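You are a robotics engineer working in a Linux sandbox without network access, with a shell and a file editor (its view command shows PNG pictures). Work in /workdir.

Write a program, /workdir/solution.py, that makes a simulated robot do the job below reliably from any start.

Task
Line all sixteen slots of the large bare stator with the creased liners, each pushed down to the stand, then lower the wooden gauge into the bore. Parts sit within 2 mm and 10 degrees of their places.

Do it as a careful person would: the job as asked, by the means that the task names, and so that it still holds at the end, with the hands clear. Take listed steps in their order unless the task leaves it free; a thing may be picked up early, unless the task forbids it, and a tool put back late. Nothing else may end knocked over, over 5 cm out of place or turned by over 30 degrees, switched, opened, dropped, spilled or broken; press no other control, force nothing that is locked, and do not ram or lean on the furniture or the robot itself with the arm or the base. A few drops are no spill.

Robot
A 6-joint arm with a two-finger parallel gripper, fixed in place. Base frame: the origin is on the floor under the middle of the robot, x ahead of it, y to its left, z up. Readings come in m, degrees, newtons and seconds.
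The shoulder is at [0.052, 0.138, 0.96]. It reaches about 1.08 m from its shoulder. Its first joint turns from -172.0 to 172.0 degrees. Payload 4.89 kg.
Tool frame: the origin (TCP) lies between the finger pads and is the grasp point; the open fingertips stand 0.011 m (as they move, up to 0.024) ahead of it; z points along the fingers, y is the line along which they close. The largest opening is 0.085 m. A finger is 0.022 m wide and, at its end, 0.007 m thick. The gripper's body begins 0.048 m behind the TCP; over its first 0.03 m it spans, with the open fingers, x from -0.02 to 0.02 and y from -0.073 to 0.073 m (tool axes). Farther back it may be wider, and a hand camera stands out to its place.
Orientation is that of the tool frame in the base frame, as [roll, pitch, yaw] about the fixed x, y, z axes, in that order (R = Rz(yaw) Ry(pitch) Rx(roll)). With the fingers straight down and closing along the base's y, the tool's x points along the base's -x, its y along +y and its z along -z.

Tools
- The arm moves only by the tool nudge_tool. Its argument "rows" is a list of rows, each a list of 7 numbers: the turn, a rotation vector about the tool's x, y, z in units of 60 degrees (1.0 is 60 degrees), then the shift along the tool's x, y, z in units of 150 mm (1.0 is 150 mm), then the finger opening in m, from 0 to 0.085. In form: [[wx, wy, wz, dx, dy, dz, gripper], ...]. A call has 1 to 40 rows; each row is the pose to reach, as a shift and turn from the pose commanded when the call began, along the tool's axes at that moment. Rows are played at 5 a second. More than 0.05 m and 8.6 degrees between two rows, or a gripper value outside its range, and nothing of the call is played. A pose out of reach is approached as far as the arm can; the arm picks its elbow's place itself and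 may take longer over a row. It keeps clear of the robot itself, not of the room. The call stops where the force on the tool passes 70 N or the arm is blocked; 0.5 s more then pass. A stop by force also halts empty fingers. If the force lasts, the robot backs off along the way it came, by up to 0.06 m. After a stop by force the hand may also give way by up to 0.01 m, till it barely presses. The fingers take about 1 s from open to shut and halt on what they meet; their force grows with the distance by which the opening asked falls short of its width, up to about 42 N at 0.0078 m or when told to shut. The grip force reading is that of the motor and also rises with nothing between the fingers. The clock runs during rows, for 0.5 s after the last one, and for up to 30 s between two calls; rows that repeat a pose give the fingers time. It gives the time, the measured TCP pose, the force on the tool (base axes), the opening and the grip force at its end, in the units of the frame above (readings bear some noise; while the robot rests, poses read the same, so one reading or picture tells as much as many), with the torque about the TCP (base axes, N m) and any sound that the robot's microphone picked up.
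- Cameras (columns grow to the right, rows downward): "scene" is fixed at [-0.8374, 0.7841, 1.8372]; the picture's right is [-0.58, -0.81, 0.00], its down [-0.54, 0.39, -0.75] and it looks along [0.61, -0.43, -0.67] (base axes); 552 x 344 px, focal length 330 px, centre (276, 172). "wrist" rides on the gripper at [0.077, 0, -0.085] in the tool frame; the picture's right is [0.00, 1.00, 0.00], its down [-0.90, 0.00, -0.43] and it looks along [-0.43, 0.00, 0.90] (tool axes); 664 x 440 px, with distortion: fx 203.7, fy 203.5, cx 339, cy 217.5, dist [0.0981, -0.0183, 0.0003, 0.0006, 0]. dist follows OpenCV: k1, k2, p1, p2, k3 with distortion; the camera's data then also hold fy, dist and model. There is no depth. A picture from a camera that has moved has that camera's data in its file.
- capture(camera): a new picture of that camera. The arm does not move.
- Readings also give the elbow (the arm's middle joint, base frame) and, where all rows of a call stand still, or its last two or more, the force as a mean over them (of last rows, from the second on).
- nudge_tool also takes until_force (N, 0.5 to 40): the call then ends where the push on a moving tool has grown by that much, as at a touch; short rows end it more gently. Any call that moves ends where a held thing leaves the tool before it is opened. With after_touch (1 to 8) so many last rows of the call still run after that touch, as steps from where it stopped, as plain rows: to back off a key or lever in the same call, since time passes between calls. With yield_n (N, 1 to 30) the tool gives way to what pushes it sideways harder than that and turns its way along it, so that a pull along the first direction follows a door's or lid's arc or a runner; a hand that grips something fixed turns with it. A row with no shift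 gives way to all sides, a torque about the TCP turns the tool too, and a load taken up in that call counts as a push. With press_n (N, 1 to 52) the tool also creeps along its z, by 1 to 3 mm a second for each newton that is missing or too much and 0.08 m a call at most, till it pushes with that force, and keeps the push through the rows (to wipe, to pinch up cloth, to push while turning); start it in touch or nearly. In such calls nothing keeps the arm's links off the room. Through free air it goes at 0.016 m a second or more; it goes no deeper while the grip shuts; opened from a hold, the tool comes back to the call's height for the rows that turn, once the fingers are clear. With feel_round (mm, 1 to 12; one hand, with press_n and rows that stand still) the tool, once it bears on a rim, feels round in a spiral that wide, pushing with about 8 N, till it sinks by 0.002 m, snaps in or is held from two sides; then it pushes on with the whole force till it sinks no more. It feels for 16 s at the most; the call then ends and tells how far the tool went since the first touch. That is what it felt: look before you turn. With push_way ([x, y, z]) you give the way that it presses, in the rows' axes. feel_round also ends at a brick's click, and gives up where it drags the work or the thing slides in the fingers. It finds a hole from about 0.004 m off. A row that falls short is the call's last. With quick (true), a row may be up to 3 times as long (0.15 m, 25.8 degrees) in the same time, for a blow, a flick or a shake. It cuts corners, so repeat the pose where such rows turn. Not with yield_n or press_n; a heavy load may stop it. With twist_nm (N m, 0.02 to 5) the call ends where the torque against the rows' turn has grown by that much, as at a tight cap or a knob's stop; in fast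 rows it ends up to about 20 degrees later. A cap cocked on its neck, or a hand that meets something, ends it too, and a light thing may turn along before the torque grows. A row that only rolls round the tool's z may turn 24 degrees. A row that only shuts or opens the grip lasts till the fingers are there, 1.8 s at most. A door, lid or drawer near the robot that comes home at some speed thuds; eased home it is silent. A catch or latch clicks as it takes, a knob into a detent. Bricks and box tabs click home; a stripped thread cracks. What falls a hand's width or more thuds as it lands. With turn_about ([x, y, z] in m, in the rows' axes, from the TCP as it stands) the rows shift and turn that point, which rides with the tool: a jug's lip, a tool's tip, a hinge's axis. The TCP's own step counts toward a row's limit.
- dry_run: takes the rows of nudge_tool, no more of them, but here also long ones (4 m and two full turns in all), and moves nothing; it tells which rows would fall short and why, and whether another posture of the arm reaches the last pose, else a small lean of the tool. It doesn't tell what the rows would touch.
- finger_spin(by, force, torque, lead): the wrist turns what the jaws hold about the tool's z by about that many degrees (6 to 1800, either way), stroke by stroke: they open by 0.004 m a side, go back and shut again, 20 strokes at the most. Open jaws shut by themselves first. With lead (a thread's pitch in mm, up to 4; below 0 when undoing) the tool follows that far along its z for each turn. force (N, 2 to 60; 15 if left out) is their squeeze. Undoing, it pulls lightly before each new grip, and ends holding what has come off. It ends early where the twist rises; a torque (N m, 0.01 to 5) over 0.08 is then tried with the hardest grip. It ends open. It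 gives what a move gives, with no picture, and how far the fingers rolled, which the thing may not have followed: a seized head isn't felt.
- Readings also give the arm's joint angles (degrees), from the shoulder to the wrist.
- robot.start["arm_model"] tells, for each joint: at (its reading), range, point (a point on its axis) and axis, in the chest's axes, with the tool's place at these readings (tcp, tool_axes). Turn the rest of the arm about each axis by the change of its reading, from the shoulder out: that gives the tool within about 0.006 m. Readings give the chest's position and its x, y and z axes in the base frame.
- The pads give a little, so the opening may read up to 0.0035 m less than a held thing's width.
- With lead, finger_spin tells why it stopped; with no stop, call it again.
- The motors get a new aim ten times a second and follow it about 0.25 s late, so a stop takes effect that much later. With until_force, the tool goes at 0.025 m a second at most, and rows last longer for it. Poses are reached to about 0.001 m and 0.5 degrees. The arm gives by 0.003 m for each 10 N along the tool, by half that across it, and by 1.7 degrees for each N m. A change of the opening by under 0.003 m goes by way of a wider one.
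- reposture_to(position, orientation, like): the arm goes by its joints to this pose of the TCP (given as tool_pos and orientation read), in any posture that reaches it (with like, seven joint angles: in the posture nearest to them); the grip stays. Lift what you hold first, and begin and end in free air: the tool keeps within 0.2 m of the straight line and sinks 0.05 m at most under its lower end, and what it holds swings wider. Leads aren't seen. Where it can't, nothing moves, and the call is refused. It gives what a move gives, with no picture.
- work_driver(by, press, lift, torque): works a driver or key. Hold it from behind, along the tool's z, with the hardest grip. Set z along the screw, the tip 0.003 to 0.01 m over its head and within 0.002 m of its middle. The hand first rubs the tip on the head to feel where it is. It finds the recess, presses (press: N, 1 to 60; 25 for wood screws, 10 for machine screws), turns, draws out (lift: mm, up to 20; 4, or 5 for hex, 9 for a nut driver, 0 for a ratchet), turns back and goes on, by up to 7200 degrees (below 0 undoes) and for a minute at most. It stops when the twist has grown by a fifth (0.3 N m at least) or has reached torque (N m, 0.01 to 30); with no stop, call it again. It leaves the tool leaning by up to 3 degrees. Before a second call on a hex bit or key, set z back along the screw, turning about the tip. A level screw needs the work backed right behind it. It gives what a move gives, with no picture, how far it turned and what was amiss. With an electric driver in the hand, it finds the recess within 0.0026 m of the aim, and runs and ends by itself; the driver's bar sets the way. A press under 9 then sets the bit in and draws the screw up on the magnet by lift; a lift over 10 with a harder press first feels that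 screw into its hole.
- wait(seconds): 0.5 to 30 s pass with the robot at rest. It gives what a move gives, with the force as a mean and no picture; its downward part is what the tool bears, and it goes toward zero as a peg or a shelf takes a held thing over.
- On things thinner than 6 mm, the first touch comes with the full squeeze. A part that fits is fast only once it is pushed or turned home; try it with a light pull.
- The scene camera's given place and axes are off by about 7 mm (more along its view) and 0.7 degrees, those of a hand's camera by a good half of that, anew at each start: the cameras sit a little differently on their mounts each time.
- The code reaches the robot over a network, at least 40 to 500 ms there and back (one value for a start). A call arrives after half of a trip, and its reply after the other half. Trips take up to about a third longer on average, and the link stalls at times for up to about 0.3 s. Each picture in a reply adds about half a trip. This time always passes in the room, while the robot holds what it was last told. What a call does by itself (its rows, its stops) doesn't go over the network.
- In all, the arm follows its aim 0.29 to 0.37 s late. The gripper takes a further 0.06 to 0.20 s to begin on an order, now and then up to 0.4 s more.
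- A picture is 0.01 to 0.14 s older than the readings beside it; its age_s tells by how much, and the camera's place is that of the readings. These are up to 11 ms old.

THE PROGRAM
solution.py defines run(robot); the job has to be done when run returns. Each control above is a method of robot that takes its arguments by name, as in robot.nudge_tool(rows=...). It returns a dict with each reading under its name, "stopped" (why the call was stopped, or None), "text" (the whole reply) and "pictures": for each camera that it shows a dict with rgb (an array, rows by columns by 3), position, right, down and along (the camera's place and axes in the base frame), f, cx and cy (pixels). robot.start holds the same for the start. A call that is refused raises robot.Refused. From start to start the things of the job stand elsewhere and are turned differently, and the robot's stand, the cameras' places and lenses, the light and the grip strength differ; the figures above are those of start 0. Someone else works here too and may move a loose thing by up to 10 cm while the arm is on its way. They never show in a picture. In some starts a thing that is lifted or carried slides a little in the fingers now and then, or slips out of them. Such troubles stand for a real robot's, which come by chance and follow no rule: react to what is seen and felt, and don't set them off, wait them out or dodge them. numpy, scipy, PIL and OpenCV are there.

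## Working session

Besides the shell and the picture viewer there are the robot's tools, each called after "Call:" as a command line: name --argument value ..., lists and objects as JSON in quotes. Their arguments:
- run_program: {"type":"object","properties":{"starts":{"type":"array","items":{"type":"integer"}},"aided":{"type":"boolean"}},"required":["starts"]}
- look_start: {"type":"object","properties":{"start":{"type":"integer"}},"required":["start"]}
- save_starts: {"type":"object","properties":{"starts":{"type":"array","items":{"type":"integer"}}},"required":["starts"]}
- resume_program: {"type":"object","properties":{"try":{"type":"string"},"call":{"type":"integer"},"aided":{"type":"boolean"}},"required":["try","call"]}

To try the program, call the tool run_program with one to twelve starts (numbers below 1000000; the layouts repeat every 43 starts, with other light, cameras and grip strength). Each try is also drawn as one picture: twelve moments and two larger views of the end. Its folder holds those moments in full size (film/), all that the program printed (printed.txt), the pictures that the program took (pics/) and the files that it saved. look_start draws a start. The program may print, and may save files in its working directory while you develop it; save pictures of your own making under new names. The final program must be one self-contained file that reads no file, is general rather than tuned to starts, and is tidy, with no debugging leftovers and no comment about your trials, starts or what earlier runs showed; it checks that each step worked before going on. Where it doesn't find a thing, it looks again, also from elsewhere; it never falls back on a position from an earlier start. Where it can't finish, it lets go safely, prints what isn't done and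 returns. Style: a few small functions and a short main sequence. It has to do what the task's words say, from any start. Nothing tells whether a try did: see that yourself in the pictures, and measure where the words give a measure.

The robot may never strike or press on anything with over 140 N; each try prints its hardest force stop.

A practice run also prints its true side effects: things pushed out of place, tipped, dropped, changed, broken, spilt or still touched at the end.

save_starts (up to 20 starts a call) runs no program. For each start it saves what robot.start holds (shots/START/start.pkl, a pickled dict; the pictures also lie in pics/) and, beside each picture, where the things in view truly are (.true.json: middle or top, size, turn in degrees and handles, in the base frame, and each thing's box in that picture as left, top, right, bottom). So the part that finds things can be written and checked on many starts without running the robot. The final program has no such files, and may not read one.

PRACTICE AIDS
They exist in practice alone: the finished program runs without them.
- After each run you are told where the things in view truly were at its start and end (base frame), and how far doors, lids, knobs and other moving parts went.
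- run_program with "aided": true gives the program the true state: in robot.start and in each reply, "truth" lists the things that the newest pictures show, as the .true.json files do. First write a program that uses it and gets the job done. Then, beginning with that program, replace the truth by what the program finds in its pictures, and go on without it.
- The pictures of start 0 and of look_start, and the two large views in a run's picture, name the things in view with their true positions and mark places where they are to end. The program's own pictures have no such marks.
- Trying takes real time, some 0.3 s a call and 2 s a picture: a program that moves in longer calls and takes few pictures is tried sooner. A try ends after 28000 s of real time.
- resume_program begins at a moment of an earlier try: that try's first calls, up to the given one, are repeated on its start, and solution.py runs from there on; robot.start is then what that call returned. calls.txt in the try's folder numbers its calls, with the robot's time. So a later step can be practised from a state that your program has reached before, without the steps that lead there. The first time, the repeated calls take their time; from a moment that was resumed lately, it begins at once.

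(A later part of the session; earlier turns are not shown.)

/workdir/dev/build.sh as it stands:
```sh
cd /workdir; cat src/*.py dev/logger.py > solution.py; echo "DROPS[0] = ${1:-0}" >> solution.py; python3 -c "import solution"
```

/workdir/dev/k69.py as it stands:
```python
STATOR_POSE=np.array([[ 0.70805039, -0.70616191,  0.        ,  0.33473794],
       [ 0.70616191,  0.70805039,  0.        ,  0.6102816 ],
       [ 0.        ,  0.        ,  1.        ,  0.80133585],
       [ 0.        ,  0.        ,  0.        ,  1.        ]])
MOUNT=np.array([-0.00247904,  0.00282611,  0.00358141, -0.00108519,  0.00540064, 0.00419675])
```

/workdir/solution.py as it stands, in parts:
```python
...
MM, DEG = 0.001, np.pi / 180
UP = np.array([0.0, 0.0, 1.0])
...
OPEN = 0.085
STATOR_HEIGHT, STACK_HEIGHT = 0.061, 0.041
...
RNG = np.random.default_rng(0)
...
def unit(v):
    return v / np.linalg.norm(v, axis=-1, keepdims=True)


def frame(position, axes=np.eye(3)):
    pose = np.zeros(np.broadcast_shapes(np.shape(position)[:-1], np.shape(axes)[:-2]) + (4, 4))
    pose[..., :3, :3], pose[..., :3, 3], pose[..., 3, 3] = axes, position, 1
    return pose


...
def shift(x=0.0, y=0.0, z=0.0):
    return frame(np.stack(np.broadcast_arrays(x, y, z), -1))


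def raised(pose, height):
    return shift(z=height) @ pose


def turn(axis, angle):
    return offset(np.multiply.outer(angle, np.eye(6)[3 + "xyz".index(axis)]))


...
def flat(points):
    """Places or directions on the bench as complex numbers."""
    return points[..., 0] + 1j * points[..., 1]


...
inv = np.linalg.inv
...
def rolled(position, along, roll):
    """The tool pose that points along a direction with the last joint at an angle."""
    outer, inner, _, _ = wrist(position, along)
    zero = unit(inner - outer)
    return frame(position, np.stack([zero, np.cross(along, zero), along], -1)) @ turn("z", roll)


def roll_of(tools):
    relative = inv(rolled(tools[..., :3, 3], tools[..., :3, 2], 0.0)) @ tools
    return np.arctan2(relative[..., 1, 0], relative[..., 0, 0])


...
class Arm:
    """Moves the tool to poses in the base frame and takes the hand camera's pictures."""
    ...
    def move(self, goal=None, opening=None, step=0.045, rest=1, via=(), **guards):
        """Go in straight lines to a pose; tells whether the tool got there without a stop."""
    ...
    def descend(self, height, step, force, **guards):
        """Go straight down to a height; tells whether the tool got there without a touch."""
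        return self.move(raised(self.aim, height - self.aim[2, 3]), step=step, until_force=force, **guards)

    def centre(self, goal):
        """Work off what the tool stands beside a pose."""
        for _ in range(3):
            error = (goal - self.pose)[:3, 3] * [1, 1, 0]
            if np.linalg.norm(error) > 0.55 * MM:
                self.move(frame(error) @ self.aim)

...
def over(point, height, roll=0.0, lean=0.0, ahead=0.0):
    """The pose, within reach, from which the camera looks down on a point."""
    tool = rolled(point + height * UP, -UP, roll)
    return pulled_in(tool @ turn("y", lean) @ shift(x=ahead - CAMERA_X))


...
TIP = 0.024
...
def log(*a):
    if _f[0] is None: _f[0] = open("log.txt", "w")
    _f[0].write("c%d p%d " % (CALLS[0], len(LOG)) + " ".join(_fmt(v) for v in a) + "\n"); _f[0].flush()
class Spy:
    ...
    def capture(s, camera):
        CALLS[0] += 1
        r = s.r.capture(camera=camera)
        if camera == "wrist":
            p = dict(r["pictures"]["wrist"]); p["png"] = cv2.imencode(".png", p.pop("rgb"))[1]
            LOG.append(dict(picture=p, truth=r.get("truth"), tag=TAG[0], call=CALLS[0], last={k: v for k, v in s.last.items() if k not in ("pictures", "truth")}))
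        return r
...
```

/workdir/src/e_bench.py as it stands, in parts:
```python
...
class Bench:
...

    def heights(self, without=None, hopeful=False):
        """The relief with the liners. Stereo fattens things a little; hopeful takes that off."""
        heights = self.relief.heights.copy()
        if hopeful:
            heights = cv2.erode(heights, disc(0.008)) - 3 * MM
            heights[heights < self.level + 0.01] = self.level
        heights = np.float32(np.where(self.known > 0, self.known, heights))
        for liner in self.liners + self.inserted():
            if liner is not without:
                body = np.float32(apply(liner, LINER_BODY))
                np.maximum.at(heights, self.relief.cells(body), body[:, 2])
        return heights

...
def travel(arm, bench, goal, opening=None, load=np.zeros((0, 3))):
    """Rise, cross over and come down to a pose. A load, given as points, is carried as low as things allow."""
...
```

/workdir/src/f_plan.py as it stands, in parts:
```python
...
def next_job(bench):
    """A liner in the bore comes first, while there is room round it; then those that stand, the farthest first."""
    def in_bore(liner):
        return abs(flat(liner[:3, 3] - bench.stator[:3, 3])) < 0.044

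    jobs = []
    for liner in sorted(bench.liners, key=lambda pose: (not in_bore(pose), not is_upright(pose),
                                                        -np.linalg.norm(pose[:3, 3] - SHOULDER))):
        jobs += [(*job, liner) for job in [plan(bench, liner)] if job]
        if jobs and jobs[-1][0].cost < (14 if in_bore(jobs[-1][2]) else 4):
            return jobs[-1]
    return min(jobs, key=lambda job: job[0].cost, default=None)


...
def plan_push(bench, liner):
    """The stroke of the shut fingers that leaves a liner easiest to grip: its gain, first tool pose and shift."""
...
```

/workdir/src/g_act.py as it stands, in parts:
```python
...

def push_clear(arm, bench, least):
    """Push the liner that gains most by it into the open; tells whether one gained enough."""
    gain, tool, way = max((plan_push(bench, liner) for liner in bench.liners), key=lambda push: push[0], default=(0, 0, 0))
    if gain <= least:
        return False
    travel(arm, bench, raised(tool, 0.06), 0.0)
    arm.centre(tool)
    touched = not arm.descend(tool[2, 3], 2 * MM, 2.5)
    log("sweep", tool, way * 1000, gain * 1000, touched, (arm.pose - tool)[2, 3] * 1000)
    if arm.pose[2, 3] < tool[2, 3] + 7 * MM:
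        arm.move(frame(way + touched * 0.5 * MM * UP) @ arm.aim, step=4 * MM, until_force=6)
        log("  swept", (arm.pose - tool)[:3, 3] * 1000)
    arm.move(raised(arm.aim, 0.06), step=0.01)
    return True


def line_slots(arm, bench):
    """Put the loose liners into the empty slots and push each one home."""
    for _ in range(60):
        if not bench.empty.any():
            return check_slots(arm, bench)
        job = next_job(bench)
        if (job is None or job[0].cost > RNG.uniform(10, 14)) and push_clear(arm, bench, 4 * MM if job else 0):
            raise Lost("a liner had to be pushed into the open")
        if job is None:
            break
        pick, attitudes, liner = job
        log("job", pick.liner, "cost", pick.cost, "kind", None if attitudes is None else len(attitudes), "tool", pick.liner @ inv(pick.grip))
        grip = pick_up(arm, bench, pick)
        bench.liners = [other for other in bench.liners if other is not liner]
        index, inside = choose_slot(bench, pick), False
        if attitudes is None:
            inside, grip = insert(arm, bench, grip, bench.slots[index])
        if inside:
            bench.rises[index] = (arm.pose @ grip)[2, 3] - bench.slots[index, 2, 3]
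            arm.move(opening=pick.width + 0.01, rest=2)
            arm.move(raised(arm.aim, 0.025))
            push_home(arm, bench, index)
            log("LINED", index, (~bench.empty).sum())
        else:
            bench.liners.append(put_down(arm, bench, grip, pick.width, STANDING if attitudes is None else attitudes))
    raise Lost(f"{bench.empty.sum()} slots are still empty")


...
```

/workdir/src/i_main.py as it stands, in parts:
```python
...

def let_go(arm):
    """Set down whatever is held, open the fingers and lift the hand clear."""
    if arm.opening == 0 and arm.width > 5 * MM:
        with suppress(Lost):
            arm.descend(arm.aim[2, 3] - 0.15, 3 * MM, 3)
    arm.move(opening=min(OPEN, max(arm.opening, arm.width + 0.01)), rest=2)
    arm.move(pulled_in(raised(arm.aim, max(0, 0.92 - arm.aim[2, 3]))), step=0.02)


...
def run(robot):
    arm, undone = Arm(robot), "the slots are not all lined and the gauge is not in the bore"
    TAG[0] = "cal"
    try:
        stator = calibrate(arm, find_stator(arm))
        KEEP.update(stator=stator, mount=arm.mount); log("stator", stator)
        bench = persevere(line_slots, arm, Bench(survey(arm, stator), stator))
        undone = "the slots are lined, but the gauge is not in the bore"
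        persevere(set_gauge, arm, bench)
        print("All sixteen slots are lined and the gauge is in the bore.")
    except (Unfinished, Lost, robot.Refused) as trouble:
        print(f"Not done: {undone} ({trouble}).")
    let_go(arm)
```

```bash
cd /workdir; python3 dev/stat.py 028; grep -v "  rise\|closer\|hover\|  rim" runs/028_start69/log.txt | awk '!/seen/ || $NF>0.55' | cut -c1-230 | head -130
```

```text
028_start69  [S5+11] D<c106 p47: injected> [S5+11] ^Ltp D<c240 p99: injected> [S5+11] ^Lt<c343 p146: the fingers came down on somethi> [S5+11] SWEEP<c445 p191: a liner had to be pushed into th> [S5+11] ^Lts10p D<c578 p243: injected> [S5+11] ^Ltp D<c709 p295: injected> [S5+11] D<c815 p342: injected> [S4+11] _Lt<c919 p389: a grip on a liner failed> [S5+11] D<c1026 p436: injected> [S5+11] _Ltp ^Ltp D<c1179 p493: injected> [S5+11] i ^Ltsp i ^Ltp i ^Lp i SWEEP<c1446 p565: a liner had to be pushed into th> [S1+15] SWEEP<c1548 p610: a liner had to be pushed into th> [S1+15] SWEEP<c1647 p655: a liner had to be pushed into th> [S1+15] SWEEP<c1746 p700: a liner had to be pushed into th> [S1+15] SWEEP<c1847 p745: a liner had to be pushed into th> [S1+15] SWEEP<c1950 p790: a liner had to be pushed into th> [S1+15] SWEEP<c2049 p835: a liner had to be pushed into th> [S1+15] SWEEP<c2148 p880: a liner had to be pushed into th> [S1+15] SWEEP<c2251 p925: a liner had to be pushed into th> [S1+15] SWEEP<c2351 p970: a liner had to be pushed into th> [S1+15] SWEEP<c2450 p1015: a liner had to be pushed into th> [S1+15] SWEEP<c2550 p1060: a liner had to be pushed into th> [S1+15] SWEEP<c2650 p1105: a liner had to be pushed into th> [S1+15] SWEEP<c2750 p1150: a liner had to be pushed into th> [S1+15] SWEEP<c2849 p1195: a liner had to be pushed into th> [S1+15] SWEEP<c2949 p1240: a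 liner had to be pushed into th> [S1+15] SWEEP<c3048 p1285: a liner had to be pushed into th> [S1+15] SWEEP<c3148 p1330: a liner had to be pushed into th> [S1+15] SWEEP<c3248 p1375: a liner had to be pushed into th> [S1+15] SWEEP<c3349 p1420: a liner had to be pushed into th> [S1+15] SWEEP<c3449 p1465: a liner had to be pushed into th> [S1+15] SWEEP<c3548 p1510: a liner had to be pushed into th> [S1+15] SWEEP<c3647 p1555: a liner had to be pushed into th> [S1+15] SWEEP<c3750 p1600: a liner had to be pushed into th> [S1+15] SWEEP<c3853 p1645: a liner had to be pushed into th> [S1+15] SWEEP<c3954 p1690: a liner had to be pushed into th> (c3956 p1690 cpu 2243)
c0 p0 stator <[334.7 610.3 801.3] z[0. 0. 1.] x[0.71 0.71 0.  ]>
c91 p45   seen <[219.8 502.8 747. ] z[ 0.21  0.98 -0.  ] x[-0.97  0.21  0.14]> 0.797
c91 p45   seen <[150.4 565.9 750.8] z[-0.9   0.44  0.  ] x[ 0.12  0.25 -0.96]> 0.807
c91 p45   seen <[247.2 398.  749.8] z[0.99 0.1  0.01] x[-0.07  0.76 -0.64]> 0.796
c91 p45   seen <[142.5 517.5 750.2] z[-0.06  1.   -0.01] x[-0.25 -0.02 -0.97]> 0.795
c91 p45 SURVEY 5 11
c91 p45 job <[291.8 319.2 766.3] z[0. 0. 1.] x[-0.75 -0.67  0.  ]> cost 0.227 kind None tool <[292.  319.3 800.3] z[-0. -0. -1.] x[ 0.45 -0.89  0.  ]>
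c102 p47 pick [-0.46  0.09  0.64] width 19.700 19.338 45.200 <[ 0.3  0.2 33.3] z[ 0.  0. -1.] x[0.26 0.97 0.  ]>
c106 p47 DROPPED 0
c106 p47 LOST injected
c200 p92   seen <[334.5 666.9 783.8] z[0. 0. 1.] x[0.04 1.   0.  ]> 0.568
c200 p92   seen <[391.2 610.3 784.2] z[0. 0. 1.] x[ 1.   -0.02  0.  ]> 0.551
c200 p92   seen <[150.3 565.9 750.5] z[-0.9   0.45  0.01] x[ 0.12  0.25 -0.96]> 0.810
c200 p92   seen <[219.9 502.7 747. ] z[0.21 0.98 0.01] x[-0.96  0.21  0.18]> 0.799
c200 p92   seen <[314.2 594.1 784.7] z[ 0.53  0.1  -0.84] x[ 0.35 -0.93  0.11]> 0.745
c200 p92   seen <[247.1 397.9 750.2] z[-0.99 -0.1   0.01] x[-0.08  0.75 -0.66]> 0.811
c200 p92   seen <[142.6 517.4 750.5] z[-0.06  1.   -0.  ] x[-0.25 -0.02 -0.97]> 0.796
c200 p92 SURVEY 5 11
c200 p92 job <[314.2 594.1 784.7] z[-0.53 -0.1   0.84] x[ 0.35 -0.93  0.11]> cost 8.899 kind 24 tool <[323.9 601.  811.9] z[-0.62 -0.32 -0.72] x[-0.7  -0.19  0.69]>
c209 p94   touch -2.542
c211 p94 pick [-1.33  0.7   0.63] width 19.100 19.500 45.400 <[-9.5 -0.  26.8] z[ 0.97  0.   -0.24] x[ 0. -1. -0.]>
c217 p95 in hand 0.621 moved 0.000 [ 0.51 -0.24  0.  ] [ 0.47 -0.26 -0.43] w 19.100 <[-9.5 -0.  26.8] z[ 0.97  0.   -0.24] x[ 0. -1. -0.]>
c219 p95   put 4.127 <[270.9 461.9 765.3] z[0. 0. 1.] x[0.71 0.71 0.  ]> tool <[254.2 478.7 781. ] z[ 0.69 -0.69 -0.24] x[ 0.17 -0.17  0.97]> -22.229
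c226 p97   stood 0.819 <[ 0.7  1.5 -0.4] z[0. 0. 1.] x[ 0.99 -0.15  0.  ]>
c226 p97 job <[270.4 463.5 764.9] z[0. 0. 1.] x[0.81 0.59 0.  ]> cost 0.258 kind None tool <[270.2 463.3 798.9] z[ 0.  0. -1.] x[-0.78  0.63 -0.  ]>
c236 p99 pick [ 0.81 -0.73 -0.46] width 19.400 19.338 45.000 <[-0.6  0.2 34.4] z[-0.01  0.   -1.  ] x[-0.26  0.97  0.  ]>
c240 p99 DROPPED 0
c240 p99 LOST injected
c334 p144   seen <[220.  503.1 746.9] z[0.21 0.98 0.  ] x[-0.96  0.21  0.19]> 0.803
c334 p144   seen <[150.5 565.8 750.2] z[ 0.9  -0.44  0.03] x[ 0.15  0.24 -0.96]> 0.784
c334 p144   seen <[247.1 398.1 749.9] z[1.   0.09 0.01] x[-0.06  0.75 -0.65]> 0.805
c334 p144   seen <[340.  620.9 768. ] z[ 0.27  0.96 -0.01] x[ 0.83 -0.23  0.51]> 0.730
c334 p144   seen <[142.7 517.4 750.4] z[-0.06  1.    0.  ] x[-0.25 -0.01 -0.97]> 0.804
c334 p144 SURVEY 5 11
c334 p144 job <[340.  620.9 768. ] z[-0.27 -0.96  0.01] x[ 0.83 -0.23  0.51]> cost 9.203 kind 24 tool <[335.6 605.6 788.5] z[ 0.07  0.23 -0.97] x[-0.26 -0.94 -0.24]>
c343 p146   touch 10.604
c343 p146 LOST the fingers came down on something
c436 p191   seen <[334.9 667.  784.5] z[0. 0. 1.] x[0.11 0.99 0.  ]> 0.588
c436 p191   seen <[374.5 650.6 784.2] z[0. 0. 1.] x[0.76 0.65 0.  ]> 0.567
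c436 p191   seen <[374.8 650.3 785.1] z[0. 0. 1.] x[0.75 0.66 0.  ]> 0.573
c436 p191   seen <[391.3 610.  785.5] z[0. 0. 1.] x[1.   0.01 0.  ]> 0.551
c436 p191   seen <[219.8 502.7 747.3] z[0.21 0.98 0.01] x[-0.96  0.2   0.18]> 0.803
c436 p191   seen <[150.5 565.8 750.7] z[-0.9   0.44  0.01] x[ 0.12  0.25 -0.96]> 0.775
c436 p191   seen <[339.9 620.8 767.5] z[ 0.29  0.96 -0.  ] x[-0.95  0.28 -0.12]> 0.724
c436 p191   seen <[247.1 398.1 750.2] z[ 0.99  0.1  -0.01] x[-0.08  0.76 -0.65]> 0.808
c436 p191   seen <[142.6 517.2 750.5] z[-0.06  1.   -0.  ] x[-0.25 -0.01 -0.97]> 0.802
c436 p191 SURVEY 5 11
c443 p191 sweep <[257.1 358.3 770.6] z[-0.18  0.04 -0.98] x[-0.95 -0.27  0.17]> [-19.28  69.37   0.  ] 114.750 False -0.203
c444 p191   swept [-20.15  68.82  -0.2 ]
c445 p191 LOST a liner had to be pushed into the open
c538 p236   seen <[386.8 588.5 784.6] z[0. 0. 1.] x[ 0.9  -0.44  0.  ]> 0.572
c538 p236   seen <[220.  502.8 747.1] z[ 0.21  0.98 -0.01] x[-0.95  0.2   0.23]> 0.811
c538 p236   seen <[150.5 565.8 750.2] z[ 0.9  -0.44  0.01] x[ 0.13  0.24 -0.96]> 0.807
c538 p236   seen <[241.2 449.2 749.9] z[1.   0.05 0.  ] x[-0.04  0.75 -0.66]> 0.804
c538 p236   seen <[340.1 621.1 767.1] z[0.27 0.96 0.01] x[-0.94  0.27 -0.2 ]> 0.721
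c538 p236   seen <[142.6 517.4 750.5] z[-0.05  1.    0.02] x[-0.24  0.01 -0.97]> 0.807
c538 p236 SURVEY 5 11
c538 p236 job <[340.1 621.1 767.1] z[-0.27 -0.96 -0.01] x[-0.94  0.27 -0.2 ]> cost 7.163 kind 24 tool <[335.2 605.1 789.3] z[ 0.09  0.23 -0.97] x[-0.26 -0.93 -0.25]>
c548 p238   touch 2.074
c550 p238 pick [-0.91  0.03 -3.56] width 19.000 19.536 44.500 <[-10.    0.2  28.8] z[ 0.97 -0.   -0.24] x[0.04 0.99 0.17]>
c555 p239 in hand 0.574 moved 9.500 [ 0.82 -0.26  0.  ] [-0.09  0.91 -9.5 ] w 19.000 <[-10.    0.   28.8] z[ 0.97 -0.   -0.24] x[0.   1.   0.01]>
c557 p239   put -0.109 <[250.1 758.9 765.3] z[0. 0. 1.] x[-0.26 -0.97  0.  ]> tool <[225.4 765.6 781.8] z[ 0.94 -0.26 -0.24] x[ 0.23 -0.06  0.97]> -52.307
c565 p241   stood 0.805 <[-0.5  1.5 -0.1] z[0. 0. 1.] x[ 0.96 -0.29  0.  ]>
c565 p241 job <[251.7 759.  765.2] z[0. 0. 1.] x[-0.52 -0.85  0.  ]> cost 0.198 kind None tool <[251.9 759.1 799.2] z[ 0.  0. -1.] x[-0.69  0.73  0.  ]>
c575 p243 pick [0.11 0.13 0.14] width 19.600 19.338 44.500 <[-0.2 -0.2 33.9] z[ 0.  0. -1.] x[-0.26 -0.97 -0.  ]>
c578 p243 DROPPED 0
c578 p243 LOST injected
c671 p288   seen <[219.8 502.7 747.2] z[ 0.21  0.98 -0.  ] x[-0.96  0.21  0.17]> 0.801
c671 p288   seen <[150.3 565.8 750.1] z[ 0.9  -0.44  0.01] x[ 0.13  0.24 -0.96]> 0.795
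c671 p288   seen <[240.8 449.2 749.7] z[ 1.    0.06 -0.03] x[-0.07  0.77 -0.64]> 0.803
c671 p288   seen <[142.7 517.4 750.6] z[-0.05  1.    0.01] x[-0.24 -0.01 -0.97]> 0.806
c671 p288   seen <[319.9 607.9 771.2] z[ 0.78  0.63 -0.05] x[-0.22  0.19 -0.96]> 0.713
c671 p288 SURVEY 5 11
c671 p288 job <[219.8 502.7 747.2] z[-0.21 -0.98  0.  ] x[-0.96  0.21  0.17]> cost 3.319 kind 24 tool <[216.  484.2 766.8] z[ 0.08  0.36 -0.93] x[-0.19 -0.91 -0.37]>
c682 p290   touch -0.042
c684 p290 pick [-0.78 -0.21 -1.04] width 20.100 19.536 44.900 <[-9.3  0.2 26.1] z[ 0.93 -0.   -0.38] x[-0.06  0.99 -0.16]>
c687 p291 in hand 0.635 moved 0.000 [-0.31  0.09  0.  ] [0.45 0.83 1.28] w 20.100 <[-9.3  0.2 26.1] z[ 0.93 -0.   -0.38] x[-0.06  0.99 -0.16]>
c689 p291   put 0.311 <[217.9 515.  765.3] z[0. 0. 1.] x[-0.87 -0.5   0.  ]> tool <[204.8 530.9 783.9] z[ 0.59 -0.71 -0.38] x[ 0.24 -0.29  0.93]> -24.900
c696 p293   stood 0.808 <[-1.1  1.  -0.3] z[0. 0. 1.] x[ 1.   -0.02  0.  ]>
c696 p293 job <[219.3 514.7 765.1] z[0. 0. 1.] x[-0.88 -0.48  0.  ]> cost 0.168 kind None tool <[219.5 514.8 799.1] z[-0. -0. -1.] x[ 0.69 -0.72 -0.  ]>
c706 p295 pick [ 0.21 -0.02 -0.26] width 19.600 19.338 44.600 <[-0.3  0.2 34.2] z[ 0. -0. -1.] x[-0.26  0.97 -0.  ]>
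c709 p295 DROPPED 0
c709 p295 LOST injected
c802 p340   seen <[374.5 650.  785.7] z[0. 0. 1.] x[0.68 0.73 0.  ]> 0.566
c802 p340   seen <[150.5 565.8 750.5] z[ 0.9  -0.44  0.01] x[ 0.13  0.24 -0.96]> 0.805
c802 p340   seen <[241.  449.2 749.3] z[ 1.    0.06 -0.  ] x[-0.04  0.77 -0.64]> 0.803
c802 p340   seen <[142.6 517.2 750.1] z[-0.06  1.   -0.01] x[-0.26 -0.03 -0.96]> 0.800
c802 p340   seen <[329.3 596.5 768.2] z[ 0.78  0.63 -0.03] x[ 0.63 -0.78 -0.03]> 0.695
c802 p340 SURVEY 5 11
c802 p340 job <[364.  596.9 786.3] z[0. 0. 1.] x[-0.53 -0.85  0.  ]> cost 5.277 kind None tool <[350.  601.5 822.2] z[ 0.39 -0.12 -0.91] x[-0.87  0.27 -0.41]>
c811 p342 pick [-0.38 -0.59 -0.06] width 19.400 19.338 45.300 <[ 1.6 -0.2 38.9] z[-0.41  0.   -0.91] x[ 0.24 -0.96 -0.11]>
c815 p342 DROPPED 0
c815 p342 LOST injected
c908 p387   seen <[278.8 609.8 785.6] z[0. 0. 1.] x[-1.   -0.05  0.  ]> 0.557
c908 p387   seen <[150.6 565.7 750.9] z[ 0.9  -0.44  0.03] x[ 0.15  0.23 -0.96]> 0.781
c908 p387   seen <[241.2 449.1 749.8] z[1.   0.06 0.01] x[-0.04  0.76 -0.65]> 0.811
c908 p387   seen <[142.5 517.3 750.3] z[-0.05  1.    0.01] x[-0.25 -0.01 -0.97]> 0.802
c908 p387   seen <[329.4 596.7 767.6] z[ 0.78  0.63 -0.01] x[ 0.6  -0.74 -0.29]> 0.644
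c908 p387 SURVEY 4 11
c908 p387 job <[329.4 596.7 767.6] z[-0.78 -0.63  0.01] x[ 0.6  -0.74 -0.29]> cost 9.454 kind 48 tool <[328.7 598.2 792.5] z[ 0.03 -0.05 -1.  ] x[-0.78 -0.63  0.01]>
c917 p389   touch 0.447
c919 p389 pick [-0.96 -0.37 -4.75] width 0.000 19.265 34.400 <[ 0.5 -0.2 26.1] z[ 1. -0. -0.] x[-0.   -0.94  0.34]>
c919 p389 LOST a grip on a liner failed
c1012 p434   seen <[241.2 448.9 749.8] z[ 1.    0.06 -0.01] x[-0.05  0.76 -0.65]> 0.788
c1012 p434   seen <[150.6 565.7 750.2] z[-0.9   0.44  0.  ] x[ 0.11  0.23 -0.97]> 0.802
c1012 p434   seen <[142.7 517.3 750.7] z[-0.05  1.    0.02] x[-0.26  0.01 -0.97]> 0.805
c1012 p434   seen <[333.1 594.8 768. ] z[ 0.78  0.63 -0.06] x[ 0.63 -0.78  0.02]> 0.689
c1012 p434 SURVEY 5 11
c1012 p434 job <[362.  590.6 785.1] z[0. 0. 1.] x[ 0.19 -0.98  0.  ]> cost 6.241 kind None tool <[349.8 599.  821. ] z[ 0.34 -0.23 -0.91] x[-0.76  0.51 -0.41]>
c1022 p436 pick [ 0.17  0.07 -0.71] width 18.100 17.671 45.000 <[ 1.  -0.2 39.6] z[-0.41  0.   -0.91] x[-0.65 -0.71  0.29]>
c1026 p436 DROPPED 0
c1026 p436 LOST injected
c1119 p481   seen <[150.4 565.9 750.3] z[ 0.9  -0.44  0.01] x[ 0.13  0.24 -0.96]> 0.811
c1119 p481   seen <[240.9 449.1 749.7] z[-1.   -0.06 -0.  ] x[-0.04  0.77 -0.64]> 0.793
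c1119 p481   seen <[334.7 595.9 769.3] z[ 0.78  0.62 -0.04] x[-0.62  0.77 -0.15]> 0.608
c1119 p481   seen <[356.9 624.5 767.5] z[-0.57  0.82 -0.05] x[ 0.81  0.54 -0.23]> 0.640
c1119 p481   seen <[142.6 517.3 750.6] z[-0.06  1.   -0.02] x[-0.25 -0.03 -0.97]> 0.799
c1119 p481 SURVEY 5 11
c1119 p481 job <[334.7 595.9 769.3] z[-0.78 -0.62  0.04] x[-0.62  0.77 -0.15]> cost 10.925 kind 48 tool <[338.  602.7 791.1] z[-0.14 -0.29 -0.94] x[-0.77 -0.57  0.29]>
c1128 p483   touch -1.288
c1130 p483 pick [-0.65 -0.57 -0.02] width 19.500 19.500 44.900 <[ 0.6  0.  23. ] z[0.97 0.   0.26] x[-0.  1. -0.]>
c1134 p484 in hand 0.675 moved 0.000 [ 1.17 -0.12  0.  ] [ 0.27 -2.45 -0.97] w 19.500 <[ 0.6  0.  23. ] z[0.97 0.   0.26] x[-0.  1. -0.]>
c1136 p484   put 1.510 <[217.9 515.  746.8] z[-0.5  -0.87  0.  ] x[-0.87  0.5  -0.  ]> tool <[221.1 520.7 768.9] z[-0.13 -0.22 -0.97] x[-0.48 -0.84  0.26]> -1.217
c1143 p486   stood 0.810 <[ 0.3 -0.5  0.3] z[ 0.   -0.02  1.  ] x[ 1.   -0.07 -0.  ]>
c1143 p486 job <[240.9 449.1 749.7] z[-1.   -0.06 -0.  ] x[-0.04  0.77 -0.64]> cost 4.159 kind 24 tool <[222.1 447.9 769.1] z[ 0.38  0.02 -0.93] x[-0.93 -0.05 -0.38]>
c1152 p488   touch -2.715
c1154 p488 pick [ 0.46 -0.3   1.45] width 18.000 18.118 44.800 <[-10.8   0.1  23.6] z[ 0.93 -0.   -0.38] x[0.24 0.77 0.6 ]>
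c1157 p489 in hand 0.571 moved 0.000 [ 1.52 -0.09  0.  ] [-0.14 -0.65  0.98] w 18.000 <[-10.8   0.1  23.6] z[ 0.93 -0.   -0.38] x[0.24 0.77 0.6 ]>
c1159 p489   put -0.388 <[228.4 440.7 765.3] z[0. 0. 1.] x[-0.5  -0.87  0.  ]> tool <[222.4 457.5 784.2] z[ 0.32 -0.87 -0.38] x[ 0.12 -0.35  0.93]> -16.557
c1166 p491   stood 0.818 <[ 0.6  0.3 -0.3] z[0. 0. 1.] x[0.99 0.16 0.  ]>
```

```bash
cd /workdir; grep -n "closer" runs/028_start69/log.txt | sed -n 3,5p | cut -c1-150; cat > dev/exp8.py <<'E'
def run(robot):
    np.set_printoptions(precision=1, suppress=True, linewidth=200)
    arm = Arm(robot); st = STATOR_POSE; c = st[:3, 3]; floor = c[2] - STACK_HEIGHT
    def down(p, y): return frame(np.array(p, float), np.c_[np.cross(y, -UP), y, -UP])
    def easy(t): return t if abs(roll_of(t)) < 1.7 else t @ turn("z", np.pi)
    def where():
        arm.move(over(c, 0.07, 0.0, ahead=0.02), OPEN)
        T = [t for t in robot.capture(camera="wrist")["truth"] if "liner" in t["name"]]
        t = min(T, key=lambda t: np.linalg.norm((np.array(t["centre"]) - c)[:2]))
        p = np.array(t["centre"]); x = np.array([np.cos(t["yaw"] * DEG), np.sin(t["yaw"] * DEG), 0]); d = (p - c) @ x
        out = x * np.sign(d)
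        print("   aside %.1f along %.1f z %.1f tilt %s back %s" % (abs(d) * 1000, np.cross(p - c, x)[2] * 1000, (p[2] - floor) * 1000, t.get("tilt"), "out" if d > 0 else "in"), flush=True)
        return p, out, abs(d)
    tool = easy(down([0.292, 0.3193, 0.8003], np.array([-0.89, -0.45, 0]) / np.hypot(0.89, 0.45)))
    arm.move(raised(arm.aim, 0.05)); arm.move(raised(tool, 0.09), 0.032); arm.move(tool, step=0.01, rest=2); arm.move(opening=0.0, rest=2); arm.move(raised(tool, 0.09))
    print("held", arm.width)
    t = rolled(c + 0.0 * UP, -UP, 0.0) @ shift(z=0.02) @ turn("y", 35 * DEG) @ shift(z=-0.034)
    arm.move(raised(t, 0.08)); arm.move(raised(t, 0.012), step=0.01, until_force=3); arm.move(opening=0.03, rest=3); arm.move(raised(arm.aim, 0.06))
    p, out, d = where()
    for lean, w, reach, press, side in [(15, 26, 33, 3, 1), (15, 26, 33, 3, -1), (15, 26, 31, 3, 1), (15, 26, 31, 3, -1), (10, 24, 31, 3, 1), (10, 24, 31, 3, -1), (18, 22, 34, 6, 1), (18, 22, 34, 6, -1), (15, 26, 32, 8, 1), (15, 26, 32, 8, -1)]:
        if d < 0.012 and side < 0: out, d = -out, -d
        if d < 0.024:
            t = easy(down(np.r_[p[:2] - 0.02 * out[:2], floor + 0.003 + TIP], out))
            arm.move(raised(t, 0.06), 0.0, rest=2); arm.descend(t[2, 3], 4 * MM, 3)
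            arm.move(frame(out * (0.034 - d)) @ arm.aim, step=3 * MM, until_force=3); arm.move(frame(-0.003 * out) @ arm.aim); arm.move(raised(arm.aim, 0.06))
            p, out, d = where()
        tip = np.r_[(p + (reach * MM - d) * out)[:2], floor + 0.011]
        t = down(tip, out) @ turn("x", -lean * DEG) @ shift(0, -w * MM / 2, -TIP); t = easy(t)
        arm.move(raised(t, 0.055), w * MM, rest=2); arm.centre(t)
        ok = arm.descend(t[2, 3] - 0.006, 2 * MM, press); z = (arm.pose - t)[2, 3] * 1000 + 11
        ok2 = arm.move(frame(-out * 0.02) @ arm.aim, step=3 * MM, until_force=12)
        print("rake", lean, w, reach, press, "tip at %.1f" % z, ok, ok2, "went %.1f" % (-(arm.pose - t)[:3, 3] @ out * 1000), flush=True)
        arm.move(raised(arm.aim, 0.06))
        p, out, d = where()
E
cat src/*.py dev/k69.py dev/exp8.py > solution.py; echo 'def log(*a): pass' >> solution.py
```

```text
41:c231 p99 closer 0.763 <[-0.1 -0.3  0.3] z[0. 0. 1.] x[1.   0.03 0.  ]>
59:c340 p146 closer 0.694 <[-0.  -0.1 -0.4] z[-0.02 -0.04  1.  ] x[ 0.99 -0.13  0.02]>
90:c544 p238 closer 0.746 <[ 0.4  0.3 -0.3] z[-0.    0.01  1.  ] x[1. 0. 0.]>
```

Call:
resume_program --try "026_start69" --call 376 --aided true

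```text
start 69: the program ran to its end; ended at 899 s after 136 calls; force stops 0; side effects: none; picture: runs/029_start69/film.png
truly, at the start (base frame, m): creased slot liner middle [0.248, 0.529, 0.765], turned 139.0 degrees; creased slot liner middle [0.235, 0.479, 0.765], turned -1.0 degrees; creased slot liner middle [0.15, 0.566, 0.75], turned 64.0 degrees; creased slot liner middle [0.22, 0.503, 0.746], turned 168.0 degrees; creased slot liner middle [0.083, 0.643, 0.779], turned 84.0 degrees; creased slot liner middle [0.275, 0.463, 0.765], turned -120.0 degrees; creased slot liner middle [0.047, 0.563, 0.765], turned -22.0 degrees; creased slot liner middle [0.267, 0.741, 0.765], turned 0.0 degrees; creased slot liner middle [0.198, 0.554, 0.765], turned -109.0 degrees; creased slot liner middle [0.291, 0.32, 0.765], turned -137.0 degrees; creased slot liner middle [0.421, 0.467, 0.779], turned -6.0 degrees; creased slot liner middle [0.247, 0.398, 0.749], turned 96.0 degrees; creased slot liner middle [0.183, 0.463, 0.765], turned -97.0 degrees; creased slot liner middle [0.412, 0.324, 0.765], turned -35.0 degrees; creased slot liner middle [0.564, 0.462, 0.765], turned -158.0 degrees; creased slot liner middle [0.142, 0.518, 0.75], turned -177.0 degrees
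truly, at the end (base frame, m): creased slot liner middle [0.294, 0.65, 0.785], turned 134.0 degrees; creased slot liner middle [0.387, 0.589, 0.785], turned -22.0 degrees; creased slot liner middle [0.15, 0.566, 0.75], turned 64.0 degrees; creased slot liner middle [0.22, 0.503, 0.746], turned 168.0 degrees; creased slot liner middle [0.334, 0.667, 0.785], turned 89.0 degrees; creased slot liner middle [0.282, 0.632, 0.785], turned 158.0 degrees; creased slot liner middle [0.391, 0.61, 0.785], turned 0.0 degrees; creased slot liner middle [0.356, 0.663, 0.785], turned 69.0 degrees; creased slot liner middle [0.313, 0.662, 0.785], turned 113.0 degrees; creased slot liner middle [0.322, 0.627, 0.766], turned 125.0 degrees; creased slot liner middle [0.387, 0.632, 0.785], turned 22.0 degrees; creased slot liner middle [0.247, 0.398, 0.749], turned 96.0 degrees; creased slot liner middle [0.278, 0.61, 0.785], turned -179.0 degrees; creased slot liner middle [0.374, 0.571, 0.785], turned -44.0 degrees; creased slot liner middle [0.374, 0.65, 0.785], turned 45.0 degrees; wooden bore gauge middle [0.516, 0.531, 0.777], turned -124.0 degrees
held 0.0196
   aside 1.4 along 13.2 z 5.7 tilt 90 back out
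   aside 23.7 along 7.1 z 5.7 tilt 90 back out
rake 15 26 33 3 tip at 30.9 False True went 20.8
   aside 23.7 along 7.1 z 5.7 tilt 90 back out
   aside 26.2 along 4.1 z 5.7 tilt 90 back out
rake 15 26 33 3 tip at 10.6 False False went 11.4
   aside 17.0 along 4.2 z 5.7 tilt 90 back out
   aside 29.3 along 0.3 z 5.7 tilt 90 back out
rake 15 26 31 3 tip at 12.0 False False went 6.0
   aside 28.5 along -0.3 z 5.7 tilt 90 back out
rake 15 26 31 3 tip at 12.2 False False went 5.9
   aside 27.6 along -0.8 z 5.7 tilt 90 back out
rake 10 24 31 3 tip at 12.2 False True went 16.3
   aside 13.2 along -0.7 z 5.7 tilt 90 back out
   aside 29.9 along -0.1 z 5.7 tilt 90 back out
rake 10 24 31 3 tip at 12.4 False True went 16.4
   aside 28.5 along 0.2 z 5.7 tilt 90 back out
rake 18 22 34 6 tip at 11.7 False False went 7.0
   aside 23.2 along -0.9 z 5.7 tilt 90 back out
   aside 29.0 along -0.6 z 5.7 tilt 90 back out
rake 18 22 34 6 tip at 12.1 False False went 7.0
   aside 23.2 along -0.9 z 5.7 tilt 90 back out
   aside 29.0 along -0.6 z 5.7 tilt 90 back out
rake 15 26 32 8 tip at 12.1 False False went 7.2
   aside 26.8 along -0.9 z 5.7 tilt 90 back out
rake 15 26 32 8 tip at 10.4 False False went 5.3
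   aside 21.0 along -0.8 z 5.7 tilt 90 back out
```

```bash
cd /workdir; python3 - <<'E'
s=open('dev/exp8.py').read()
a=s.index("    for lean, w, reach"); 
s=s[:a]+'''    for lean, w, reach, press, sink, side in [(15, 26, 33, 3, 6, 1), (15, 26, 33, 3, 6, 1), (15, 26, 33, 6, 4, 1), (17, 24, 34, 4, 4, 1), (17, 24, 34, 4, 4, -1), (15, 26, 33, 3, 6, 1), (15, 26, 33, 6, 4, 1), (17, 24, 34, 4, 4, 1), (17, 24, 34, 4, 4, 1), (17, 24, 34, 4, 4, -1), (13, 26, 32.5, 4, 5, 1)]:
        if d < 0.016 and side < 0: out, d = -out, -d
        for k in range(2):
          if d < 0.026:
            t = down(np.r_[p[:2] - 0.02 * out[:2], floor + 0.004 + TIP], out)
            if d < -0.005: t = t @ shift(z=TIP) @ turn("x", 15 * DEG) @ shift(z=-TIP)
            t = easy(t)
            arm.move(raised(t, 0.06), 0.0, rest=2); arm.descend(t[2, 3], 4 * MM, 3)
            arm.move(easy(down(np.r_[p[:2] + (0.014 - d) * out[:2], floor + 0.004 + TIP], out)), step=3 * MM, until_force=3); arm.move(frame(-0.003 * out) @ arm.aim); arm.move(raised(arm.aim, 0.06))
            p, out, d = where()
        def at(r, z, lean): return down(np.r_[(p + (r * MM - d) * out)[:2], floor + z * MM], out) @ turn("x", -lean * DEG) @ shift(0, -w * MM / 2, -TIP)
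        t = at(reach, 11, lean); flip = inv(t) @ easy(t); t = t @ flip
        arm.move(raised(t, 0.055), w * MM, rest=2); arm.centre(t)
        ok = arm.descend(t[2, 3] - 0.006, 2 * MM, press); z = (arm.pose - t)[2, 3] * 1000 + 11
        ok2 = z < 16 and arm.move(at(w / 2, z - sink, 0) @ flip, step=2 * MM, until_force=20)
        print("rake", lean, w, reach, press, sink, "tip at %.1f" % z, ok, ok2, "left", (at(w / 2, z - sink, 0) - arm.pose)[:3, 3] * 1000, flush=True)
        arm.move(raised(arm.aim, 0.06))
        p, out, d = where()
'''
open('dev/exp8.py','w').write(s)
E
cat src/*.py dev/k69.py dev/exp8.py > solution.py; echo 'def log(*a): pass' >> solution.py
```

```text
(no output)
```

Call:
resume_program --try "026_start69" --call 376 --aided true

```text
start 69: the program ran to its end; ended at 1032 s after 205 calls; force stops 0; side effects: none; picture: runs/030_start69/film.png
truly, at the start (base frame, m): creased slot liner middle [0.248, 0.529, 0.765], turned 139.0 degrees; creased slot liner middle [0.235, 0.479, 0.765], turned -1.0 degrees; creased slot liner middle [0.15, 0.566, 0.75], turned 64.0 degrees; creased slot liner middle [0.22, 0.503, 0.746], turned 168.0 degrees; creased slot liner middle [0.083, 0.643, 0.779], turned 84.0 degrees; creased slot liner middle [0.275, 0.463, 0.765], turned -120.0 degrees; creased slot liner middle [0.047, 0.563, 0.765], turned -22.0 degrees; creased slot liner middle [0.267, 0.741, 0.765], turned 0.0 degrees; creased slot liner middle [0.198, 0.554, 0.765], turned -109.0 degrees; creased slot liner middle [0.291, 0.32, 0.765], turned -137.0 degrees; creased slot liner middle [0.421, 0.467, 0.779], turned -6.0 degrees; creased slot liner middle [0.247, 0.398, 0.749], turned 96.0 degrees; creased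 slot liner middle [0.183, 0.463, 0.765], turned -97.0 degrees; creased slot liner middle [0.412, 0.324, 0.765], turned -35.0 degrees; creased slot liner middle [0.564, 0.462, 0.765], turned -158.0 degrees; creased slot liner middle [0.142, 0.518, 0.75], turned -177.0 degrees
truly, at the end (base frame, m): creased slot liner middle [0.294, 0.65, 0.785], turned 134.0 degrees; creased slot liner middle [0.387, 0.589, 0.785], turned -22.0 degrees; creased slot liner middle [0.15, 0.566, 0.75], turned 64.0 degrees; creased slot liner middle [0.22, 0.503, 0.746], turned 168.0 degrees; creased slot liner middle [0.334, 0.667, 0.785], turned 89.0 degrees; creased slot liner middle [0.282, 0.632, 0.785], turned 158.0 degrees; creased slot liner middle [0.391, 0.61, 0.785], turned 0.0 degrees; creased slot liner middle [0.356, 0.663, 0.785], turned 69.0 degrees; creased slot liner middle [0.313, 0.662, 0.785], turned 113.0 degrees; creased slot liner middle [0.34, 0.603, 0.766], turned 124.0 degrees; creased slot liner middle [0.387, 0.632, 0.785], turned 22.0 degrees; creased slot liner middle [0.247, 0.398, 0.749], turned 96.0 degrees; creased slot liner middle [0.278, 0.61, 0.785], turned -179.0 degrees; creased slot liner middle [0.374, 0.571, 0.785], turned -45.0 degrees; creased slot liner middle [0.374, 0.65, 0.785], turned 45.0 degrees; wooden bore gauge middle [0.516, 0.531, 0.777], turned -124.0 degrees
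held 0.0196
   aside 1.4 along 16.8 z 5.7 tilt 90 back out
   aside 20.4 along 10.3 z 5.7 tilt 90 back out
   aside 23.9 along 6.2 z 5.7 tilt 90 back out
rake 15 26 33 3 6 tip at 28.5 False False left [  9.4 -10.4  -1.8]
   aside 23.9 along 6.2 z 5.7 tilt 90 back out
   aside 25.6 along 4.8 z 5.7 tilt 90 back out
   aside 27.9 along 2.0 z 5.7 tilt 90 back out
rake 15 26 33 3 6 tip at 12.1 False False left [ 1.8 -3.  -6.1]
   aside 12.6 along 0.8 z 5.7 tilt 90 back out
   aside 20.4 along 0.3 z 5.7 tilt 90 back out
   aside 29.0 along 0.4 z 5.7 tilt 90 back out
rake 15 26 33 6 4 tip at 11.7 False True left [ 0.5 -1.7 -4.3]
   aside 13.2 along -0.2 z 5.7 tilt 90 back out
   aside 21.0 along -0.8 z 5.7 tilt 90 back out
   aside 26.8 along 0.0 z 5.7 tilt 90 back out
rake 17 24 34 4 4 tip at 10.6 False True left [ 1.  -1.  -4.6]
   aside 8.0 along -1.1 z 5.7 tilt 90 back out
   aside 5.6 along -1.3 z 5.7 tilt 90 back in
   aside 29.2 along -0.1 z 5.7 tilt 90 back in
rake 17 24 34 4 4 tip at 9.8 False True left [-0.9  0.7 -3.7]
   aside 9.0 along 0.3 z 5.7 tilt 90 back in
   aside 29.2 along -0.1 z 5.7 tilt 90 back in
rake 15 26 33 3 6 tip at 10.0 False False left [-1.9  1.3 -5.2]
   aside 10.4 along 0.6 z 5.7 tilt 90 back in
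   aside 29.2 along -0.1 z 5.7 tilt 90 back in
rake 15 26 33 6 4 tip at 9.5 False True left [-1.3  0.4 -3.7]
   aside 9.0 along 0.3 z 5.7 tilt 90 back in
   aside 29.2 along -0.1 z 5.7 tilt 90 back in
rake 17 24 34 4 4 tip at 31.1 False False left [-9.1 13.5  0.6]
   aside 29.2 along -0.1 z 5.7 tilt 90 back in
rake 17 24 34 4 4 tip at 9.6 False True left [-0.8  0.5 -4. ]
   aside 8.4 along -0.5 z 5.7 tilt 90 back in
   aside 4.0 along 0.1 z 5.7 tilt 90 back in
   aside 29.2 along -0.1 z 5.7 tilt 90 back in
rake 17 24 34 4 4 tip at 9.2 False True left [-1.5  0.9 -4.6]
   aside 9.0 along 0.3 z 5.7 tilt 90 back in
   aside 29.2 along -0.1 z 5.7 tilt 90 back in
rake 13 26 32.5 4 5 tip at 10.0 False True left [-1.   0.3 -4.5]
   aside 9.0 along 0.3 z 5.7 tilt 90 back in
```

```bash
cd /workdir; python3 - <<'E'
p='src/f_plan.py'; s=open(p).read()
s=s.replace('''    def in_bore(liner):
        return abs(flat(liner[:3, 3] - bench.stator[:3, 3])) < 0.044

''','')
s=s.replace("not in_bore(pose)","not bench.in_bore(pose)").replace("14 if in_bore(","14 if bench.in_bore(")
open(p,'w').write(s)
p='src/e_bench.py'; s=open(p).read()
s=s.replace('''    def heights(self, without''','''    def in_bore(self, liner):
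        x, y, z = (inv(self.stator) @ liner)[:3, 3]
        return np.hypot(x, y) < 0.044 and z < 0

    def heights(self, without''')
open(p,'w').write(s)
p='src/g_act.py'; s=open(p).read()
old=s[s.index("def push_clear"):s.index("    if gain <= least")]
new='''def rake(arm, bench, liner):
    """Draw a liner that lies along the bore's wall to the middle with one fingertip; tells whether it lay so."""
    across = unit(np.cross(liner[:3, 2], UP))
    aside = (liner - bench.stator)[:3, 3] @ across
    if not bench.in_bore(liner) or abs(liner[2, 2]) > 0.3 or abs(aside) < 0.012:
        return False
    middle = frame(bench.stator[:3, 3] + (0.011 - STACK_HEIGHT) * UP, np.c_[np.cross(across, -UP), across, -UP])
    if abs(roll_of(middle)) > np.pi / 2:
        middle, aside = middle @ turn("z", np.pi), -aside
    side = np.sign(aside)
    tool = (middle @ shift(y=side * min(abs(aside) + 0.012, 0.0325)) @ turn("x", -side * 14 * DEG)
            @ shift(0, -side * 0.013, -TIP))
    travel(arm, bench, raised(tool, 0.06), 0.026)
    arm.centre(tool)
    arm.descend(tool[2, 3] - 6 * MM, 2 * MM, 4)
    short = (arm.pose - tool)[2, 3]
    log("sweep rake", aside * 1000, short * 1000)
    if short < 8 * MM:
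        arm.move(raised(middle, max(short - 4 * MM, -8 * MM)) @ shift(z=-TIP), step=2 * MM, until_force=20)
    arm.move(raised(arm.aim, 0.06), step=0.01)
    return True


def push_clear(arm, bench, liners, least):
    """Push the liner that gains most by it into the open; tells whether one gained enough."""
    if any(rake(arm, bench, liner) for liner in liners):
        return True
    gain, tool, way = max((plan_push(bench, liner) for liner in liners), key=lambda push: push[0], default=(0, 0, 0))
'''
s=s.replace(old,new)
s=s.replace('''        if (job is None or job[0].cost > RNG.uniform(10, 14)) and push_clear(arm, bench, 4 * MM if job else 0):
''','''        awkward = bench.liners if job is None else [job[2]] if job[0].cost > RNG.uniform(10, 14) else []
        if push_clear(arm, bench, awkward, 4 * MM if job else 0):
''')
open(p,'w').write(s)
p='src/i_main.py'; s=open(p).read()
s=s.replace('''    let_go(arm)
''' if False else '''({trouble}).")
    let_go(arm)
''','''({trouble}).")
    with suppress(Lost, robot.Refused):
        let_go(arm)
''')
open(p,'w').write(s)
E
sh dev/build.sh; echo "PATIENCE = 6" >> solution.py
```

```text
(no output)
```

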